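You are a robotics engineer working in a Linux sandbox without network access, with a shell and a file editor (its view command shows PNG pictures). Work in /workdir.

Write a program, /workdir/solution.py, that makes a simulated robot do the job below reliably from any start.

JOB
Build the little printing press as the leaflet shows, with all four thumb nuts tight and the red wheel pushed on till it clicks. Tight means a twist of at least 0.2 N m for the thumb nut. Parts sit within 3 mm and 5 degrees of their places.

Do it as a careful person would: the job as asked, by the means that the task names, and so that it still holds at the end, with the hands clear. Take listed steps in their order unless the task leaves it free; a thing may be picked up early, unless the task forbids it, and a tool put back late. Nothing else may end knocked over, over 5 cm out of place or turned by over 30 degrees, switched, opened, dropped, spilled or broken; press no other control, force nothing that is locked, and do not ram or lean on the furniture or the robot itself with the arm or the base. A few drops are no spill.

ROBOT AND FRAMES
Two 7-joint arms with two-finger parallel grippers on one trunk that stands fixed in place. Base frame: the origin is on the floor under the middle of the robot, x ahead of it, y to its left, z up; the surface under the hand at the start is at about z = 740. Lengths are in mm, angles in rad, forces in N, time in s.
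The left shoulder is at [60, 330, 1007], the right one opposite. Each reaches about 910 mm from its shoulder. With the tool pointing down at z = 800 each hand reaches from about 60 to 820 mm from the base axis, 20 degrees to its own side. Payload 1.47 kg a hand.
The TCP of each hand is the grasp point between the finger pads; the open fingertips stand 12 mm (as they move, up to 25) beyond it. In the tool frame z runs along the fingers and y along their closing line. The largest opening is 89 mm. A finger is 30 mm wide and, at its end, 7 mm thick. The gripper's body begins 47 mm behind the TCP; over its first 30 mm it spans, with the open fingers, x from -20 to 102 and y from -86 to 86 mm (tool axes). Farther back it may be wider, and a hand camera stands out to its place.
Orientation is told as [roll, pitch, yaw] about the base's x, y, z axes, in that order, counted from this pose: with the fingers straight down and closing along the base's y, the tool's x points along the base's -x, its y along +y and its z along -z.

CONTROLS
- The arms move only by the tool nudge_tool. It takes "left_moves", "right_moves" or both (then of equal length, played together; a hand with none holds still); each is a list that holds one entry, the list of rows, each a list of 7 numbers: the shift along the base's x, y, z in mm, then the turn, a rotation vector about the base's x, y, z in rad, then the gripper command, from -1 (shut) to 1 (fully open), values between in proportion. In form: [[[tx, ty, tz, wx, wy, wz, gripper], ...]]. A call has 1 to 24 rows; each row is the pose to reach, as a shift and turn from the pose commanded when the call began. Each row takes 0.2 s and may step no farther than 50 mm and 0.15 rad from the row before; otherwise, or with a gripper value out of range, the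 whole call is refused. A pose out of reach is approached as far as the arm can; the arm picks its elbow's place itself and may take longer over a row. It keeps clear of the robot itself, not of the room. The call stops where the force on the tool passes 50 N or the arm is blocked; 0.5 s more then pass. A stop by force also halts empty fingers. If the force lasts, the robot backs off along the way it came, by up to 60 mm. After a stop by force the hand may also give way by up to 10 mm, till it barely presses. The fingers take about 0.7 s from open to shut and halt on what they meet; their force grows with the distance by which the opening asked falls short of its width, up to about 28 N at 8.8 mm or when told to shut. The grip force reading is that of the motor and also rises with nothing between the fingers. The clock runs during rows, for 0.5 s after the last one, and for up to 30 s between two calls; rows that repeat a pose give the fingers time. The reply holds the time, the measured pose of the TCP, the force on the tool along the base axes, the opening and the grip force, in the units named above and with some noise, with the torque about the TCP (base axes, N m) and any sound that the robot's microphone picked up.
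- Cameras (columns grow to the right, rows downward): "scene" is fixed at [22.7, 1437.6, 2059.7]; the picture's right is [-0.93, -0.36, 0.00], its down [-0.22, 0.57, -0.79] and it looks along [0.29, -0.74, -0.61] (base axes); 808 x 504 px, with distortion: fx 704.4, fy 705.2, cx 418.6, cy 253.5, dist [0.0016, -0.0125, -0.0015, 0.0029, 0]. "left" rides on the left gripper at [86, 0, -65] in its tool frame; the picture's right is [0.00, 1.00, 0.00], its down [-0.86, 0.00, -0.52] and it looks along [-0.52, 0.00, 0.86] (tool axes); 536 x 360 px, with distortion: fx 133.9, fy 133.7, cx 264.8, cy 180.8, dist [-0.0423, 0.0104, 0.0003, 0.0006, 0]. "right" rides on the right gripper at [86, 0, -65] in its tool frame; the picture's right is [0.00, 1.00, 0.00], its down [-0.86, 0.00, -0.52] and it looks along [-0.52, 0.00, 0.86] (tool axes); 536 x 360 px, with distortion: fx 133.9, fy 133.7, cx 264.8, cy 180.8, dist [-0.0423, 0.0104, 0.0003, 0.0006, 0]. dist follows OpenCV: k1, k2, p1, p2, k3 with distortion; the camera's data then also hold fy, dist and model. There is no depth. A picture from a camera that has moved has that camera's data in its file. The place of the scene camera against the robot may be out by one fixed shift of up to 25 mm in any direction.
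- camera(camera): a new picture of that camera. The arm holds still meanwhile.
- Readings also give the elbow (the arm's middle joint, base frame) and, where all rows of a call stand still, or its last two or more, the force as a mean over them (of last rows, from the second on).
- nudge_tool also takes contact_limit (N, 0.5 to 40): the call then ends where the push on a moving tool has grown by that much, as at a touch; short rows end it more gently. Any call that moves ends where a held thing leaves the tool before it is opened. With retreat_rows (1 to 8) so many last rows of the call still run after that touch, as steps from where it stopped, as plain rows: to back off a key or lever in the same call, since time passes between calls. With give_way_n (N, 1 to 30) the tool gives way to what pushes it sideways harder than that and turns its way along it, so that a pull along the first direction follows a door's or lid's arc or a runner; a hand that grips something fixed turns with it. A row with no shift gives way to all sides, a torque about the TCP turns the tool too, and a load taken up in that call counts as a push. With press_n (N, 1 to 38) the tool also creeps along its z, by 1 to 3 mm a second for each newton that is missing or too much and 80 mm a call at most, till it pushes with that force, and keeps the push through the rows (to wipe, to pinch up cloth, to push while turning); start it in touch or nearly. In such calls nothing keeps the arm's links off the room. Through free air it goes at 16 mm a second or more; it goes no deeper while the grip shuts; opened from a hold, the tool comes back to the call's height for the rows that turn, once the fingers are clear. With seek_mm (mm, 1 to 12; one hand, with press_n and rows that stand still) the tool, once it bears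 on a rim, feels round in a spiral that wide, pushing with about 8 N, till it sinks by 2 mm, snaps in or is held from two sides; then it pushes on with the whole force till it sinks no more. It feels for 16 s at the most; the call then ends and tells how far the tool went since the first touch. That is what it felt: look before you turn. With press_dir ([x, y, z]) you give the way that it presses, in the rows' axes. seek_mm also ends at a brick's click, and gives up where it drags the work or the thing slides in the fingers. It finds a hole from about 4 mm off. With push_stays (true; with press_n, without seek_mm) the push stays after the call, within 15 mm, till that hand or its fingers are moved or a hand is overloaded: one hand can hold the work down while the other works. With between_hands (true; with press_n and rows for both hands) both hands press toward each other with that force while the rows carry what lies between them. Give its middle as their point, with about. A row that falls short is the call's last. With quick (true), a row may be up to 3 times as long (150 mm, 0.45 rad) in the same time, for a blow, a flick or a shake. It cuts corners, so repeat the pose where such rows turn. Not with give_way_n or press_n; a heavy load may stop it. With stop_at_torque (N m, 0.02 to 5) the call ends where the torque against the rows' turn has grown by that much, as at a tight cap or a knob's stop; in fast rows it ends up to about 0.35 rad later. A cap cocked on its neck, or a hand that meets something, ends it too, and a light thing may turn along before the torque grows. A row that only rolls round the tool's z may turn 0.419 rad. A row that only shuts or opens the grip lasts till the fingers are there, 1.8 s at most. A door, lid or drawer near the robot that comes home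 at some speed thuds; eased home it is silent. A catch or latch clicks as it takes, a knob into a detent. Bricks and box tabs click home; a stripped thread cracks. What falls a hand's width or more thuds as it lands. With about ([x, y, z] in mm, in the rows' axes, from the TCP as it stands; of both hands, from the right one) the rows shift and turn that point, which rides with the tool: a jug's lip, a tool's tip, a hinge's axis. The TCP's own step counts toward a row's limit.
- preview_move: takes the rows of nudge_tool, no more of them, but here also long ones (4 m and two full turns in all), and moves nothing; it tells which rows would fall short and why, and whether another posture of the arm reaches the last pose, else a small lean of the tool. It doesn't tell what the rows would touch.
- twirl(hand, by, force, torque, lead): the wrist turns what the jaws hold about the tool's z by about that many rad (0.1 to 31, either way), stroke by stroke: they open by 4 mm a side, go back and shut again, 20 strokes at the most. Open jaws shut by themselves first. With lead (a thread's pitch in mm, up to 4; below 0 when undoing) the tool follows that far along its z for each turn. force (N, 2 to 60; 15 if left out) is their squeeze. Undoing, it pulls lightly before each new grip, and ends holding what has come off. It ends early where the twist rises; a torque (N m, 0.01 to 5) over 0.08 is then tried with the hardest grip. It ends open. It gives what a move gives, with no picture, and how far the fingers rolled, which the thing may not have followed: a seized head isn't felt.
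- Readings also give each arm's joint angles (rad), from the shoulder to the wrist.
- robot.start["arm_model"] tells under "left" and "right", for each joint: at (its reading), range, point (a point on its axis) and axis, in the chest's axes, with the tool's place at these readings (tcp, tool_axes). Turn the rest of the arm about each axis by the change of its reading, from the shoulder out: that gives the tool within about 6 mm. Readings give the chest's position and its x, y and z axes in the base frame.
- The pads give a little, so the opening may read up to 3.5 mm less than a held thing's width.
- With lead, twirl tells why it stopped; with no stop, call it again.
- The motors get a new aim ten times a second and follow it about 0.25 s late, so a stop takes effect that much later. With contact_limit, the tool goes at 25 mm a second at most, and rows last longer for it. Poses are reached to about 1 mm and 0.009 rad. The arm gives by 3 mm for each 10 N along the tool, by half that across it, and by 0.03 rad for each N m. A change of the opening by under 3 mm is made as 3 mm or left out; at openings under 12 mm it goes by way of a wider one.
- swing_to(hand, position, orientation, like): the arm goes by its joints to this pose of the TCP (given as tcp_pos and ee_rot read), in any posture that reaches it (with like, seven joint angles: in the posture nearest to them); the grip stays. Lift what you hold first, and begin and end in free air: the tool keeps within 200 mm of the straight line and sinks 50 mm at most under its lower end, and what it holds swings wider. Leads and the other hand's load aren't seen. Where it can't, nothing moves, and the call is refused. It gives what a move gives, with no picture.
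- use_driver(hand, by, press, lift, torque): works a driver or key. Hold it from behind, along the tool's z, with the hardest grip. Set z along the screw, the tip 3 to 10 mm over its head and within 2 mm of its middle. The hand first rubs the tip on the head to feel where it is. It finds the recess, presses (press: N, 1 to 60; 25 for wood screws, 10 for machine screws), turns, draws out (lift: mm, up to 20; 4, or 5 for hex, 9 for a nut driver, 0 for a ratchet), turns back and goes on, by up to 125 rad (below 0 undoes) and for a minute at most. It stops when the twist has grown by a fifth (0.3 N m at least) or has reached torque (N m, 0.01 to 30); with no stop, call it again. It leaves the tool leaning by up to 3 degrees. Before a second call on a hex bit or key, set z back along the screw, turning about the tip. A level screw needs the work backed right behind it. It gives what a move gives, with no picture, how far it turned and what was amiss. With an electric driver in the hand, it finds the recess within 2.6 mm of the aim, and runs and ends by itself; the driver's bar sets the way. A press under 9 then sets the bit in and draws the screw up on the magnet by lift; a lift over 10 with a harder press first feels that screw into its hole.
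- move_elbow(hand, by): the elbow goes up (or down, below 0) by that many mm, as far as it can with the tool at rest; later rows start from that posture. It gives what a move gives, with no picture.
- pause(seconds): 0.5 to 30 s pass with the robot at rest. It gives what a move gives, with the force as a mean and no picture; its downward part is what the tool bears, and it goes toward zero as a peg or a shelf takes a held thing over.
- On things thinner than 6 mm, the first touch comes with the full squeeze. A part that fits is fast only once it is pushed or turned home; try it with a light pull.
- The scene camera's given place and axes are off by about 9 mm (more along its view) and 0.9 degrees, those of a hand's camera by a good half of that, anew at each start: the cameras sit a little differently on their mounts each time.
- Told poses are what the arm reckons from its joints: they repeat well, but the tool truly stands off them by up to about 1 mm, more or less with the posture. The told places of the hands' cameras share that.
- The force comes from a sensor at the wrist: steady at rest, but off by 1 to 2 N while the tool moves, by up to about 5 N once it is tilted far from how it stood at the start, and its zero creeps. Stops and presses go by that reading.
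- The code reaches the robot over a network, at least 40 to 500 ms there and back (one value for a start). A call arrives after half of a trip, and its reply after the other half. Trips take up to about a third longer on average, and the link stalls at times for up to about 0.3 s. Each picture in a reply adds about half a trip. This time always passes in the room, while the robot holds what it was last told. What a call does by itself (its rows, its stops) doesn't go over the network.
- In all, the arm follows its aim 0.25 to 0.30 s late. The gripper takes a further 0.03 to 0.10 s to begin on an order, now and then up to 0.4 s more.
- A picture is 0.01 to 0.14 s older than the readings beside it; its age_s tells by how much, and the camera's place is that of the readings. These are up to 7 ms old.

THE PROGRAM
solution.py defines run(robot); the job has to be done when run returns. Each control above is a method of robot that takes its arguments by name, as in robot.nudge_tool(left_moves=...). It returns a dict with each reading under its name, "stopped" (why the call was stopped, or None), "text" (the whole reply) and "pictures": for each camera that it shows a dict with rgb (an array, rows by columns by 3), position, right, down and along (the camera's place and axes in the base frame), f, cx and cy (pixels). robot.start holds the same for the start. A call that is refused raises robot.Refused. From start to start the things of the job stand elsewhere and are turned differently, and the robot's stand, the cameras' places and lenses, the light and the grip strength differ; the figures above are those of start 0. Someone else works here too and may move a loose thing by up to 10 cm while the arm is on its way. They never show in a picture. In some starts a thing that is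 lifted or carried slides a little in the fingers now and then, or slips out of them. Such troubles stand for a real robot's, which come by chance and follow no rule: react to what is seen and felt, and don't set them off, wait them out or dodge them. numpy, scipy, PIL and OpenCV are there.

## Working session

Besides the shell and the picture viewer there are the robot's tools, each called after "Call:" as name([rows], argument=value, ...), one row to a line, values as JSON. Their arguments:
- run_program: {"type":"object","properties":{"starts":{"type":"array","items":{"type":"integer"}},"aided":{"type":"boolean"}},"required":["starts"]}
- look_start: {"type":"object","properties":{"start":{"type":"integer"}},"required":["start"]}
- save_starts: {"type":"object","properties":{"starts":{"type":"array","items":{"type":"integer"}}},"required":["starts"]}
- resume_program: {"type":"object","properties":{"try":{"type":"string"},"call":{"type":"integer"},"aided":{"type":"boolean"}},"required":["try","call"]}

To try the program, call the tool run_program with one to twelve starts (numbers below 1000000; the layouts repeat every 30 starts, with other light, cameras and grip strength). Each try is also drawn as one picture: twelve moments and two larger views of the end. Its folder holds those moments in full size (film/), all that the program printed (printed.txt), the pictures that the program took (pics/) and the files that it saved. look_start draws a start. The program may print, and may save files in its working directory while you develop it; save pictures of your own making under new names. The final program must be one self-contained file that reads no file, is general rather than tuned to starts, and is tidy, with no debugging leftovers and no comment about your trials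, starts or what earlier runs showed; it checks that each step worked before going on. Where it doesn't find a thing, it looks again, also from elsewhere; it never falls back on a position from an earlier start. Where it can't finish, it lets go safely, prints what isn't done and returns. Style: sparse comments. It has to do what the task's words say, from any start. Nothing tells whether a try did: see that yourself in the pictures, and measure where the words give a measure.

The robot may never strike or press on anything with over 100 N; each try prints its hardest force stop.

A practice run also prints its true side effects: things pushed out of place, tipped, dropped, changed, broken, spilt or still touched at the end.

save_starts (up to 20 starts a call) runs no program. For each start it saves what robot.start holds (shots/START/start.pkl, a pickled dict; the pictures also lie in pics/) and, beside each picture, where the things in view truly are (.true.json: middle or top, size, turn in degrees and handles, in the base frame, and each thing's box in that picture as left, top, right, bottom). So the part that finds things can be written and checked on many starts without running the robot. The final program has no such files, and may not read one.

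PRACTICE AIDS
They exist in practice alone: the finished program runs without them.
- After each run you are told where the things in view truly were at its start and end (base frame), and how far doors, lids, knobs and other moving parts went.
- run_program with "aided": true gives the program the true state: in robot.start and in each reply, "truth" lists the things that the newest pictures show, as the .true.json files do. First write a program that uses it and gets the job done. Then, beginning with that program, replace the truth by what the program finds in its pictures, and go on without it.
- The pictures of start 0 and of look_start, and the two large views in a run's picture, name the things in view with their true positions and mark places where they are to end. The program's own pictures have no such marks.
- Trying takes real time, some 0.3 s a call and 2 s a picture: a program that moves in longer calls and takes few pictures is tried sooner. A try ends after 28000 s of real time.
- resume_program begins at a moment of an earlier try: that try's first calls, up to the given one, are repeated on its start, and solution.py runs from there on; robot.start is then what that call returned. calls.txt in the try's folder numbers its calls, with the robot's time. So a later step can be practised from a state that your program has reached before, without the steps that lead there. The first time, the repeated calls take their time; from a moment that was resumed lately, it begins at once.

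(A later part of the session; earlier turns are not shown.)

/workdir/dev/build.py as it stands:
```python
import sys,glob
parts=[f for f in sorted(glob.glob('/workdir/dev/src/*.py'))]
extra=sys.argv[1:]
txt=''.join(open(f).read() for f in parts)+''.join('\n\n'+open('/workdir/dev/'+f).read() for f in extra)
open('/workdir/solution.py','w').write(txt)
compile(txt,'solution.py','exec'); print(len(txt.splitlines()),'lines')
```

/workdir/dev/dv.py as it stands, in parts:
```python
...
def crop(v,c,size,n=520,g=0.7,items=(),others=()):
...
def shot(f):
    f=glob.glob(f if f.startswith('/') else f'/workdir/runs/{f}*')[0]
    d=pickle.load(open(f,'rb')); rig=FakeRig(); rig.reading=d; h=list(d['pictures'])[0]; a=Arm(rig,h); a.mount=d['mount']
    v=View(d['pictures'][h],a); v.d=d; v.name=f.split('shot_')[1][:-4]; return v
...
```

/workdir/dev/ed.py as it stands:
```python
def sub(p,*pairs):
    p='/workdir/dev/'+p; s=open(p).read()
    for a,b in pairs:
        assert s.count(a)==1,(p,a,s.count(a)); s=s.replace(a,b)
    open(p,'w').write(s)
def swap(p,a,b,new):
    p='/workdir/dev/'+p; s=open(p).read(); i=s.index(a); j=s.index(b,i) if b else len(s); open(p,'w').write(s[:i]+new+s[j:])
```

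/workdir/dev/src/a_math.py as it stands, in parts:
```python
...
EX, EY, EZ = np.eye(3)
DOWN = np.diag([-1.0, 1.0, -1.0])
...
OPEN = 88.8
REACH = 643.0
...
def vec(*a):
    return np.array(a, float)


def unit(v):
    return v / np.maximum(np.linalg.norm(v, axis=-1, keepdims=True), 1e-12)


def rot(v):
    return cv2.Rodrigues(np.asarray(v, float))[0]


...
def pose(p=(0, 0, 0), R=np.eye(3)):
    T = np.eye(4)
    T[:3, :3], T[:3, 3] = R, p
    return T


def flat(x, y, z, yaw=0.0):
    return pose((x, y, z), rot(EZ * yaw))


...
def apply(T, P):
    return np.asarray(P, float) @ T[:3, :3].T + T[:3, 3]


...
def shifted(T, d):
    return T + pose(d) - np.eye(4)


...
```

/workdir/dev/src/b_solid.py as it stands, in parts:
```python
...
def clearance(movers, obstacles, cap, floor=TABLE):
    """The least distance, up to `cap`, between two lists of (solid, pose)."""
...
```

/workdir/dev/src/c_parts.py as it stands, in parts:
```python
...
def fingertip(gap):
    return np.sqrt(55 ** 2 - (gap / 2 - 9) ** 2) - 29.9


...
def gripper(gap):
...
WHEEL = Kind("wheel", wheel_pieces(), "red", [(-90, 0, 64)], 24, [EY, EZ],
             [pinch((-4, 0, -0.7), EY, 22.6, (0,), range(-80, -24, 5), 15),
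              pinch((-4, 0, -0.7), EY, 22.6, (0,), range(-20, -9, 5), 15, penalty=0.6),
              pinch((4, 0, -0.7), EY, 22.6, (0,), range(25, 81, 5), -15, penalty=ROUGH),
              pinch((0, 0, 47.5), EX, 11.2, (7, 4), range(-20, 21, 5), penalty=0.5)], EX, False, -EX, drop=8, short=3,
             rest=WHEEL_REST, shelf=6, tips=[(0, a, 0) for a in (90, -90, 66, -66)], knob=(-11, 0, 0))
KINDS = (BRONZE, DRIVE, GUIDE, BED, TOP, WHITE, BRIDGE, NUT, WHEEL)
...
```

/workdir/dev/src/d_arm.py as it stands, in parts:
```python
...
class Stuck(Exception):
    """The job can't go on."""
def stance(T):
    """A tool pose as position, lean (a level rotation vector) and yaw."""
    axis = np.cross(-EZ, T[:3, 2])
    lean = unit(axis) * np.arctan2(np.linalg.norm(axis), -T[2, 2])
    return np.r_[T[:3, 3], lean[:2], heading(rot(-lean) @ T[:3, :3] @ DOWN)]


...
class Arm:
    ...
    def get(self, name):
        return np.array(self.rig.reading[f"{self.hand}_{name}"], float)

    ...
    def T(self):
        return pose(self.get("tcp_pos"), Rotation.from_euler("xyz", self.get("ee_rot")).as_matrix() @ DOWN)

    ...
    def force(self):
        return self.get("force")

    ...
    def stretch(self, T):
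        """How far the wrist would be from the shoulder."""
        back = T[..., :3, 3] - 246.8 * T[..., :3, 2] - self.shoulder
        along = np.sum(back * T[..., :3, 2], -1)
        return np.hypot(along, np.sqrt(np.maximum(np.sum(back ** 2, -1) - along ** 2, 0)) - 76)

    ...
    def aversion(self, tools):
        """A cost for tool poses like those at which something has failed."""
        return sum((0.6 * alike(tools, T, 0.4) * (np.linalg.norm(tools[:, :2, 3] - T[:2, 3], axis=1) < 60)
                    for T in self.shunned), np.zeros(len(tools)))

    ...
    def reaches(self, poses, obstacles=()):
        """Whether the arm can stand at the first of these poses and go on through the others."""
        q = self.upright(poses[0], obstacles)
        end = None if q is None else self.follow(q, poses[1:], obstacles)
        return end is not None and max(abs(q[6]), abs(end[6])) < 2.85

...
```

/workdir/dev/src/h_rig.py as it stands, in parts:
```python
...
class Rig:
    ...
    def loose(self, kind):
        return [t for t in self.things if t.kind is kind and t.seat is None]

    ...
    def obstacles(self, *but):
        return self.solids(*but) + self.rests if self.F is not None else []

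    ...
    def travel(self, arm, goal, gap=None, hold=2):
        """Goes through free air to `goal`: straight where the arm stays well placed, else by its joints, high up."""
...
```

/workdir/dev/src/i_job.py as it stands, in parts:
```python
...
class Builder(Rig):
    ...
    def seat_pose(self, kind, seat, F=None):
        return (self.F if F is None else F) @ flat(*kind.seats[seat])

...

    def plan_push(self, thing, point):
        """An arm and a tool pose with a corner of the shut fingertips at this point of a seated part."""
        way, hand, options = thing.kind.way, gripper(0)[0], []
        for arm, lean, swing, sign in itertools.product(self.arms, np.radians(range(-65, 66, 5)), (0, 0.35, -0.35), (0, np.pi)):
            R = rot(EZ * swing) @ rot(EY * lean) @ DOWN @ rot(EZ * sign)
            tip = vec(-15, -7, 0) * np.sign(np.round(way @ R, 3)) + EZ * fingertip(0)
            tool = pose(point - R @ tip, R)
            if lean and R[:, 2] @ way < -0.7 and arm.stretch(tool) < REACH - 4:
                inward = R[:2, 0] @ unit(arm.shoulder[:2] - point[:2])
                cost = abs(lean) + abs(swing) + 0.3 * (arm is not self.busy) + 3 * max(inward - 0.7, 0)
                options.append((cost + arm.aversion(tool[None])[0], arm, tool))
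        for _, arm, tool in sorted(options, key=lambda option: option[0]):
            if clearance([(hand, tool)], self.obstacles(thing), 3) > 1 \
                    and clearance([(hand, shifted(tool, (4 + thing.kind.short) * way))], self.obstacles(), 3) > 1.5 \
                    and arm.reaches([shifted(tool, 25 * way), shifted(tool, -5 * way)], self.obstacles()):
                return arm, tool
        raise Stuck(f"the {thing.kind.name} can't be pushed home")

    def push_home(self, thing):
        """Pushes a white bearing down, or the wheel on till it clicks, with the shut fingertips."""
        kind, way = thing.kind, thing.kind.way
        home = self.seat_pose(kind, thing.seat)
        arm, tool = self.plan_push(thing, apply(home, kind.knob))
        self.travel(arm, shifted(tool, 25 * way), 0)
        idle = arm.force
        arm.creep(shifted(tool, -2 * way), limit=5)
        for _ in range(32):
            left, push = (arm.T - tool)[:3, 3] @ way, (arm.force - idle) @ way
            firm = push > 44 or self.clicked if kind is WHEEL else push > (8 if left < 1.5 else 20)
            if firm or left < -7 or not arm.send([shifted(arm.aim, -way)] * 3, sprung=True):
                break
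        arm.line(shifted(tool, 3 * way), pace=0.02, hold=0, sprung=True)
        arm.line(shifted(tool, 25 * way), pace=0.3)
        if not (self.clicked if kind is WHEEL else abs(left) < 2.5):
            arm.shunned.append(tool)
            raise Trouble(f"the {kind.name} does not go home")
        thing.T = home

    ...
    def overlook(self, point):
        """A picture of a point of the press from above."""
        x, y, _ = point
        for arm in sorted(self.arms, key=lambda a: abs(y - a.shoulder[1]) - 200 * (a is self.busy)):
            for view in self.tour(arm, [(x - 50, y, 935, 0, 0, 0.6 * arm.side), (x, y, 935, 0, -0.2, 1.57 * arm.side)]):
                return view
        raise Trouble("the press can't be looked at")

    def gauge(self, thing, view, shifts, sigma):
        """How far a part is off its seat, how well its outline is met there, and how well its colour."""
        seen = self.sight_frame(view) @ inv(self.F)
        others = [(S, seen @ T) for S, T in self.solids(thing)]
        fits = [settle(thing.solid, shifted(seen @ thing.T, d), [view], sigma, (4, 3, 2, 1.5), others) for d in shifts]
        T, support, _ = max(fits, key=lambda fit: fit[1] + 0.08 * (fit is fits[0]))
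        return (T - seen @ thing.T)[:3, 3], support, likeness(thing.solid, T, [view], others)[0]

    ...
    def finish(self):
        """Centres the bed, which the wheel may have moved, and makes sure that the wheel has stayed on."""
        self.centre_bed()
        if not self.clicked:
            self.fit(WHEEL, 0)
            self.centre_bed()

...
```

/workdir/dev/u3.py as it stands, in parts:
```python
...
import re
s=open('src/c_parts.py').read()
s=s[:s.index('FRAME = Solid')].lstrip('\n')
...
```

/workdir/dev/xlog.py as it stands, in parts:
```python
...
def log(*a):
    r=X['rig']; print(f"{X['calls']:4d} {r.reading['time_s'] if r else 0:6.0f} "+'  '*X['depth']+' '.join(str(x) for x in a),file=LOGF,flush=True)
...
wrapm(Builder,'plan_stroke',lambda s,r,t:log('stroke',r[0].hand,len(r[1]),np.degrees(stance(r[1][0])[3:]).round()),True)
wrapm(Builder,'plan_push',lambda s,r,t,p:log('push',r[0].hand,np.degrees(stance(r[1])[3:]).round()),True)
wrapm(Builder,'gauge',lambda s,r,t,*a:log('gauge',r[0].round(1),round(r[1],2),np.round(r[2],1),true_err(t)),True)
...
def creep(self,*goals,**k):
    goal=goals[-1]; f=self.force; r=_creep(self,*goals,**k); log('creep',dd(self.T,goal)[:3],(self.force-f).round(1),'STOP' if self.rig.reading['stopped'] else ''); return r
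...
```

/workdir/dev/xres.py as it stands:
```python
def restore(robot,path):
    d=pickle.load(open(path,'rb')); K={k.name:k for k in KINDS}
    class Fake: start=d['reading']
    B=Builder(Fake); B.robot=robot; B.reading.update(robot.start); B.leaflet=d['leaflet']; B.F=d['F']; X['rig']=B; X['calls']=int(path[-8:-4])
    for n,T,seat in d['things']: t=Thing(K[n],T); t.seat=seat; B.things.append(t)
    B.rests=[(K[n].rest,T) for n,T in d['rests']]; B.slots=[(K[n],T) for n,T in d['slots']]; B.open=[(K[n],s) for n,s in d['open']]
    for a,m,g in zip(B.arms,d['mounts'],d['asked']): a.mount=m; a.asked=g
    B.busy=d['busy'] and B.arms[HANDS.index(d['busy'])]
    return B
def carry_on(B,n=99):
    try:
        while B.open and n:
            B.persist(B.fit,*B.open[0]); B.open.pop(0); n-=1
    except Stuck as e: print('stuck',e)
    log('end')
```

View /workdir/runs/029_start71/film.png

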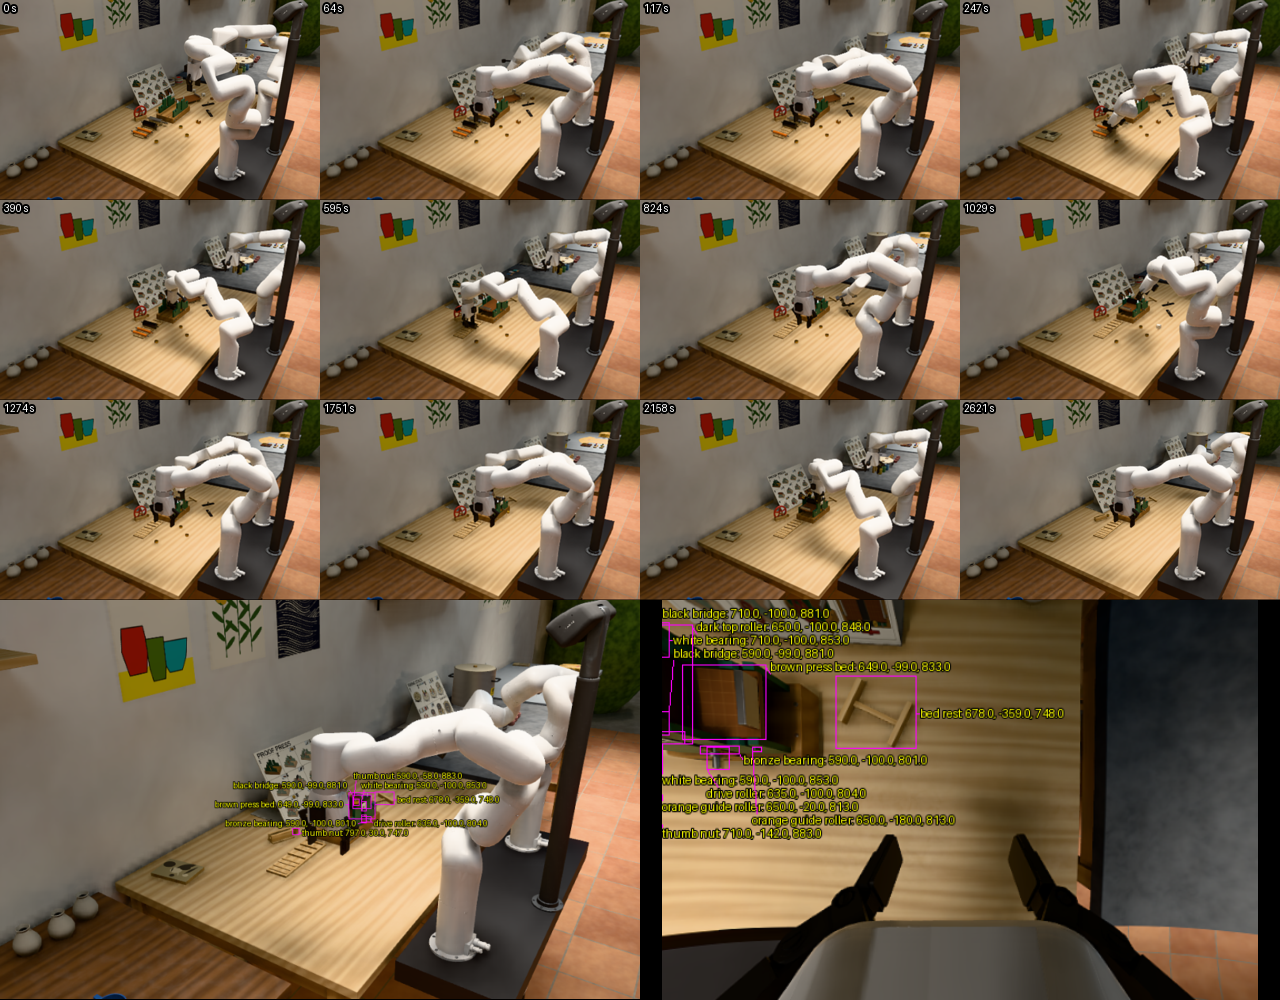

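```bash
cd /workdir/dev; cat > t_p.py <<'E'
from dv import *
ims=[]
for f in ('029_start71/shot_0881','029_start71/shot_0856'):
    v=shot(f); print(v.arm.gap,v.d['left_gripper_force'],stance(v.arm.T),[(t['centre'],t['yaw'],t.get('tilt')) for t in v.d['truth'] if 'wheel' in t['name']])
    ims.append(crop(v,(535 if '881' in f else 555,-100,804),150,600,0.6))
cv2.imwrite('/workdir/pics/a.png',np.hstack(ims)[...,::-1])
E
python t_p.py; grep -h -B3 "heard= snap" ../runs/02[1267]_*/log.txt | grep "push l\|push r"
```

```text
0.0 21.9 [ 492.7  -100.9   811.1     0.01   -0.79    0.01] [([530.0, -100.0, 806.0], -89.0, 91)]
33.3 0.0 [ 494.5  -100.7   834.6     0.01   -0.53   -3.13] [([558.0, -100.0, 804.0], -90.0, 90)]
 579   1499   push right [   0.  -60. -180.]
 649   1810   push left [   0.  -65. -180.]
 633   2059   push left [  0. -45.   0.]
 551   1517   push left [  0. -45.   0.]
 602   1736   push left [  0. -45.   0.]
 547   1537   push left [  0. -50.   0.]
 636   1824   push left [  0. -45.   0.]
 560   1670   push left [  0. -45.   0.]
 536   1572   push left [  0. -45.   0.]
 589   1637   push left [  0. -45.   0.]
 645   1922   push left [  0. -45.   0.]
 524   1540   push left [  0. -45.   0.]
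 544   1689   push left [  0. -45.   0.]
 612   1752   push left [   0.  -50. -180.]
 548   1537   push left [  0. -45.   0.]
```

View /workdir/pics/a.png

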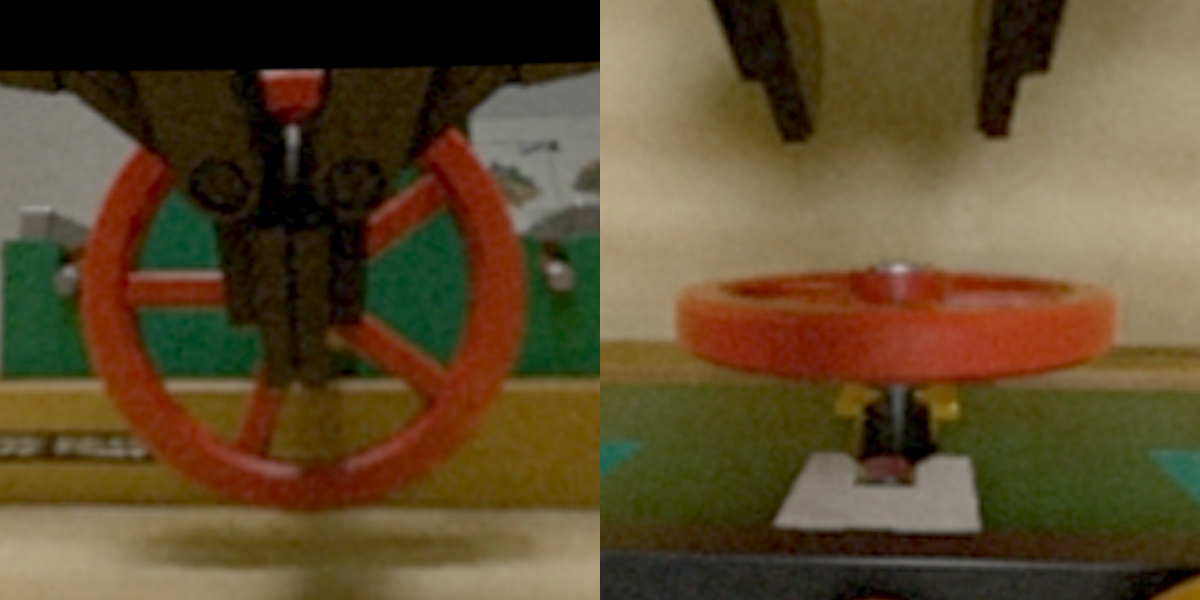

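```bash
cd /workdir/dev; python - <<'E'
from ed import *
sub('src/c_parts.py',('knob=(-11, 0, 0)','knob=(-5.6, 0, 0)'))
swap('src/i_job.py','    def plan_push(self','        idle = arm.force\n        arm.creep(shifted(tool, -2','''    def plan_push(self, thing, point, gap):
        """An arm and a tool pose with the fingertips' foremost edge at this point of a seated part."""
        way, hand, options = thing.kind.way, gripper(round(gap))[0], []
        swings = (0,) if gap else (0, 0.35, -0.35)
        for arm, lean, swing, sign in itertools.product(self.arms, np.radians(range(-65, 66, 5)), swings, (0, np.pi)):
            R = rot(EZ * swing) @ rot(EY * lean) @ DOWN @ rot(EZ * sign)
            tool = pose(point - R @ vec(-15 * np.sign(way @ R[:, 0]), 0, fingertip(gap)), R)
            if lean and R[:, 2] @ way < -0.7 and arm.stretch(tool) < REACH - 4:
                inward = R[:2, 0] @ unit(arm.shoulder[:2] - point[:2])
                cost = abs(lean) + abs(swing) + 0.3 * (arm is not self.busy) + 3 * max(inward - 0.7, 0)
                options.append((cost + arm.aversion(tool[None])[0], arm, tool))
        for _, arm, tool in sorted(options, key=lambda option: option[0]):
            if clearance([(hand, tool)], self.obstacles(thing), 3) > 1 \\
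                    and clearance([(hand, shifted(tool, (4 + thing.kind.short) * way))], self.obstacles(), 3) > 1.5 \\
                    and arm.reaches([shifted(tool, 25 * way), shifted(tool, -5 * way)], self.obstacles()):
                return arm, tool
        raise Stuck(f"the {thing.kind.name} can't be pushed home")

    def push_home(self, thing):
        """Pushes a white bearing down with the shut fingers, or the wheel's rim with the open ones till it clicks."""
        kind, way = thing.kind, thing.kind.way
        home, gap = self.seat_pose(kind, thing.seat), OPEN if kind is WHEEL else 0
        arm, tool = self.plan_push(thing, apply(home, kind.knob), gap)
        self.travel(arm, shifted(tool, 25 * way), gap)
''')
sub('xlog.py',("'plan_push',lambda s,r,t,p:","'plan_push',lambda s,r,t,*p:"))
E
cat > x3.py <<'E'
_nudge=Arm.nudge
def nudge(self,way,gaps,**mode):
    r=_nudge(self,way,gaps,**mode)
    if X['tag']=='push_home': log('N',self.T[:3,3].round(1),self.gap,self.force.round(),self.get('ft_torque').round(2))
    return r
Arm.nudge=nudge
def run(robot):
    B=restore(robot,'/workdir/runs/029_start71/state_0837.pkl'); w=B.loose(WHEEL)[0]; w.seat=0; w.T=B.seat_pose(WHEEL,0)@flat(-3,0,0); B.arms[0].asked=33; X['calls']=856
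    carry_on(B,1); B.finish()
    v=B.overlook(w.middle); log(B.gauge(w,v,[-EX*h for h in (0,6,12)],[3,1,1,.02,.02,.02]))
E
python build.py xlog.py xres.py x3.py; tail -3 ../runs/029_start71/calls.txt; head -2 ../runs/029_start71/calls.txt; cat o0.txt o1.txt | grep -v " ok " | cut -c1-170
```

```text
2131 lines
1000 2618.5 s camera
1001 2620.6 s nudge_tool
1002 2620.9 s camera
1 2.5 s swing_to
2 5.3 s swing_to
12 STUCK no bed can be taken bed cpu 27 takes 10 swings 10 troubles 19 stroke 0 dri0@[133.  77.] DRAG1 bed0@[ 235. -407.] DRAG0 DRAG0 DRAG0 DRAG0 DRAG0 DRAG0 DRAG0 DRAG0 
      HAND HITS 0.2 [838.97 -62.01 870.34   0.55  -0.5   -2.21] take guide roller
      !! no bed can be taken | drag bed
      !! no bed can be taken | drag bed
      !! no bed can be taken | drag bed
24 STUCK no bed can be taken bed cpu 23 takes 10 swings 4 troubles 19 stroke 0 bro2@[-181. -181.] dri0@[-138.  242.] dri0@[-128.  208.] dri0@[-160.  246.] bed0@[130.  -8.
      !! no bed can be taken | drag bed
      !! no bed can be taken | drag bed
      !! no bed can be taken | drag bed
3 STUCK no guide roller can be taken guide roller cpu 62 takes 11 swings 11 troubles 21 stroke 0 gui0@[187. 289.] gui0@[245. 381.] DRAG1 DRAG1 DRAG0 DRAG0 DRAG0 DRAG0 DRA
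      HAND HITS -0.5 [ 795.38 -121.41  864.41   -0.49   -0.61    2.5 ] take guide roller
      HAND HITS -3.6 [ 794.32 -115.51  864.41   -0.49   -0.61    2.5 ] take guide roller
      !! there is no free way | set_down guide roller
      HAND HITS -29.3 [800.8  -85.33 742.21  -0.89  -0.57   2.54] set_down guide roller
      HAND HITS -28.7 [796.57 -78.72 746.62  -0.89  -0.57   2.54] set_down guide roller
      HAND HITS -28.7 [794.46 -75.42 748.83  -0.89  -0.57   2.54] set_down guide roller
17 STUCK the arm was stopped on its way up bridge cpu 48 takes 34 swings 9 troubles 19 stroke 0 bed0@[  58. -271.] bri2@[-124. -227.]
      UNREACHABLE [440.21 -27.51 856.92   0.54  -0.27  -0.47] take bridge
      !! the arm was stopped on its way up | take bridge
      UNREACHABLE [440.21 -27.51 858.32   0.54  -0.27  -0.47] take bridge
      !! the arm was stopped on its way up | take bridge
      UNREACHABLE [440.21 -27.51 856.91   0.54  -0.27  -0.47] take bridge
      !! the arm was stopped on its way up | take bridge
```

```bash
cd /workdir/dev; ls; cat x3.py; cat xres.py; grep -v " ok " o0.txt o1.txt | cut -c1-200 | tail -30; wc -l src/*.py
```

```text
b1.py
b2.py
base.py
build.py
bundle.py
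cal.pkl
cal2_0.pkl
cal2_1.pkl
col.pkl
dv.py
e1.py
ed.py
feat.pkl
feat2.pkl
find0.pkl
find1.pkl
fitdev.py
frame0.pkl
frames_coarse.pkl
geo.py
lab0.pkl
lab1.pkl
labs
m_frame.py
m_frames.py
m_grip.py
m_parts.py
m_wheel.py
mont.py
o0.txt
o1.txt
shots.py
sim.py
src
src_old1
src_old2
src_old3
src_old4
state_239.pkl
sub.py
summ.py
t1.py
t2.py
t3.py
t4.py
t5.py
t_a.py
t_cal.py
t_cal2.py
t_chain.py
t_clear.py
t_col.py
t_d.py
t_dbg.py
t_drop.py
t_feas.py
t_feas2.py
t_feat.py
t_feat2.py
t_find.py
t_find2.py
t_fr.py
t_g.py
t_hid.py
t_ik.py
t_l.py
t_lab.py
t_lab2.py
t_lay.py
t_leaf.py
t_leaf2.py
t_leaf3.py
t_leaf4.py
t_mark.py
t_model.py
t_n2.py
t_near.py
t_p.py
t_plan.py
t_plot.py
t_r.py
t_rest.py
t_s.py
t_sl.py
t_sup.py
t_v.py
t_w.py
t_why.py
t_z.py
train.py
train2.py
truthworld.py
u1.py
u2.py
u3.py
v1.py
v2.py
v3.py
x1.py
x2.py
x3.py
x4.py
x5.py
x6.py
x_drop.py
x_prec.py
x_survey.py
x_survey2.py
xlib.py
xlog.py
xres.py
_nudge=Arm.nudge
def nudge(self,way,gaps,**mode):
    r=_nudge(self,way,gaps,**mode)
    if X['tag']=='push_home': log('N',self.T[:3,3].round(1),self.gap,self.force.round(),self.get('ft_torque').round(2))
    return r
Arm.nudge=nudge
def run(robot):
    B=restore(robot,'/workdir/runs/029_start71/state_0837.pkl'); w=B.loose(WHEEL)[0]; w.seat=0; w.T=B.seat_pose(WHEEL,0)@flat(-3,0,0); B.arms[0].asked=33; X['calls']=856
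    carry_on(B,1); B.finish()
    v=B.overlook(w.middle); log(B.gauge(w,v,[-EX*h for h in (0,6,12)],[3,1,1,.02,.02,.02]))
def restore(robot,path):
    d=pickle.load(open(path,'rb')); K={k.name:k for k in KINDS}
    class Fake: start=d['reading']
    B=Builder(Fake); B.robot=robot; B.reading.update(robot.start); B.leaflet=d['leaflet']; B.F=d['F']; X['rig']=B; X['calls']=int(path[-8:-4])
    for n,T,seat in d['things']: t=Thing(K[n],T); t.seat=seat; B.things.append(t)
    B.rests=[(K[n].rest,T) for n,T in d['rests']]; B.slots=[(K[n],T) for n,T in d['slots']]; B.open=[(K[n],s) for n,s in d['open']]
    for a,m,g in zip(B.arms,d['mounts'],d['asked']): a.mount=m; a.asked=g
    B.busy=d['busy'] and B.arms[HANDS.index(d['busy'])]
    return B
def carry_on(B,n=99):
    try:
        while B.open and n:
            B.persist(B.fit,*B.open[0]); B.open.pop(0); n-=1
    except Stuck as e: print('stuck',e)
    log('end')
o0.txt:12 STUCK no bed can be taken bed cpu 27 takes 10 swings 10 troubles 19 stroke 0 dri0@[133.  77.] DRAG1 bed0@[ 235. -407.] DRAG0 DRAG0 DRAG0 DRAG0 DRAG0 DRAG0 DRAG0 DRAG0 DRAG0 DRAG0 DRAG0 DRAG0
o0.txt:      HAND HITS 0.2 [838.97 -62.01 870.34   0.55  -0.5   -2.21] take guide roller
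o0.txt:      !! no bed can be taken | drag bed
o0.txt:      !! no bed can be taken | drag bed
o0.txt:      !! no bed can be taken | drag bed
o0.txt:24 STUCK no bed can be taken bed cpu 23 takes 10 swings 4 troubles 19 stroke 0 bro2@[-181. -181.] dri0@[-138.  242.] dri0@[-128.  208.] dri0@[-160.  246.] bed0@[130.  -8.] DRAG0 DRAG0 DRAG0 DRA
o0.txt:      !! no bed can be taken | drag bed
o0.txt:      !! no bed can be taken | drag bed
o0.txt:      !! no bed can be taken | drag bed
o1.txt:3 STUCK no guide roller can be taken guide roller cpu 62 takes 11 swings 11 troubles 21 stroke 0 gui0@[187. 289.] gui0@[245. 381.] DRAG1 DRAG1 DRAG0 DRAG0 DRAG0 DRAG0 DRAG0 DRAG0 DRAG0 DRAG0 DR
o1.txt:      HAND HITS -0.5 [ 795.38 -121.41  864.41   -0.49   -0.61    2.5 ] take guide roller
o1.txt:      HAND HITS -3.6 [ 794.32 -115.51  864.41   -0.49   -0.61    2.5 ] take guide roller
o1.txt:      !! there is no free way | set_down guide roller
o1.txt:      HAND HITS -29.3 [800.8  -85.33 742.21  -0.89  -0.57   2.54] set_down guide roller
o1.txt:      HAND HITS -28.7 [796.57 -78.72 746.62  -0.89  -0.57   2.54] set_down guide roller
o1.txt:      HAND HITS -28.7 [794.46 -75.42 748.83  -0.89  -0.57   2.54] set_down guide roller
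o1.txt:17 STUCK the arm was stopped on its way up bridge cpu 48 takes 34 swings 9 troubles 19 stroke 0 bed0@[  58. -271.] bri2@[-124. -227.]
o1.txt:      UNREACHABLE [440.21 -27.51 856.92   0.54  -0.27  -0.47] take bridge
o1.txt:      !! the arm was stopped on its way up | take bridge
o1.txt:      UNREACHABLE [440.21 -27.51 858.32   0.54  -0.27  -0.47] take bridge
o1.txt:      !! the arm was stopped on its way up | take bridge
o1.txt:      UNREACHABLE [440.21 -27.51 856.91   0.54  -0.27  -0.47] take bridge
o1.txt:      !! the arm was stopped on its way up | take bridge
    82 src/a_math.py
    86 src/b_solid.py
   186 src/c_parts.py
   238 src/d_arm.py
    28 src/e0_colours.py
   211 src/e_eye.py
   183 src/f_find.py
   149 src/g_plan.py
   193 src/h_rig.py
   644 src/i_job.py
  2000 total
```

Call:
resume_program(try="029_start71", call=856, aided=true)

```text
start 71: the program ran to its end; ended at 2407 s after 59 calls; force stops 0; side effects: none; picture: runs/030_start71/film.png
truly, at the start (base frame, mm): bronze bearing middle [433.0, -80.0, 750.0], turned -5.0 degrees; white bearing middle [724.0, -572.0, 753.0], turned 16.0 degrees; black bridge middle [430.0, -256.0, 753.0], turned -46.0 degrees; bronze bearing middle [517.0, -506.0, 750.0], turned -110.0 degrees; white bearing middle [613.0, -534.0, 753.0], turned 44.0 degrees; black bridge middle [502.0, -391.0, 753.0], turned 56.0 degrees; drive roller middle [672.0, 83.0, 766.0], turned -88.0 degrees; dark top roller middle [683.0, 158.0, 768.0], turned -88.0 degrees; orange guide roller middle [681.0, 225.0, 757.0], turned -88.0 degrees; orange guide roller middle [679.0, 275.0, 757.0], turned -88.0 degrees; brown press bed middle [678.0, -359.0, 767.0], turned -116.0 degrees; thumb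 nut middle [783.0, -81.0, 747.0], turned -140.0 degrees; thumb nut middle [542.0, 286.0, 747.0], turned 132.0 degrees; thumb nut middle [504.0, 45.0, 747.0], turned -54.0 degrees; thumb nut middle [415.0, 118.0, 747.0], turned 22.0 degrees; red hand wheel middle [817.0, 92.0, 798.0], turned -114.0 degrees
truly, at the end (base frame, mm): bronze bearing middle [590.0, -100.0, 801.0], turned -90.0 degrees; black bridge middle [710.0, -100.0, 881.0], turned -90.0 degrees; white bearing middle [590.0, -100.0, 853.0], turned 90.0 degrees; black bridge middle [590.0, -100.0, 881.0], turned 90.0 degrees; drive roller middle [637.0, -100.0, 804.0], turned -90.0 degrees; dark top roller middle [651.0, -101.0, 848.0], turned 90.0 degrees; orange guide roller middle [650.0, -20.0, 813.0], turned 90.0 degrees; orange guide roller middle [650.0, -180.0, 813.0], turned 90.0 degrees; brown press bed middle [651.0, -100.0, 833.0], turned 90.0 degrees; thumb nut middle [797.0, 30.0, 747.0], turned -91.0 degrees; thumb nut middle [710.0, -142.0, 883.0], turned 94.0 degrees; thumb nut middle [465.0, -36.0, 752.0], turned 73.0 degrees; thumb nut middle [710.0, -58.0, 883.0], turned -61.0 degrees; red hand wheel middle [561.0, -100.0, 804.0], turned -90.0 degrees; bed rest middle [678.0, -359.0, 748.0], turned -116.0 degrees; roller rest middle [683.0, 173.0, 748.0], turned -88.0 degrees
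```

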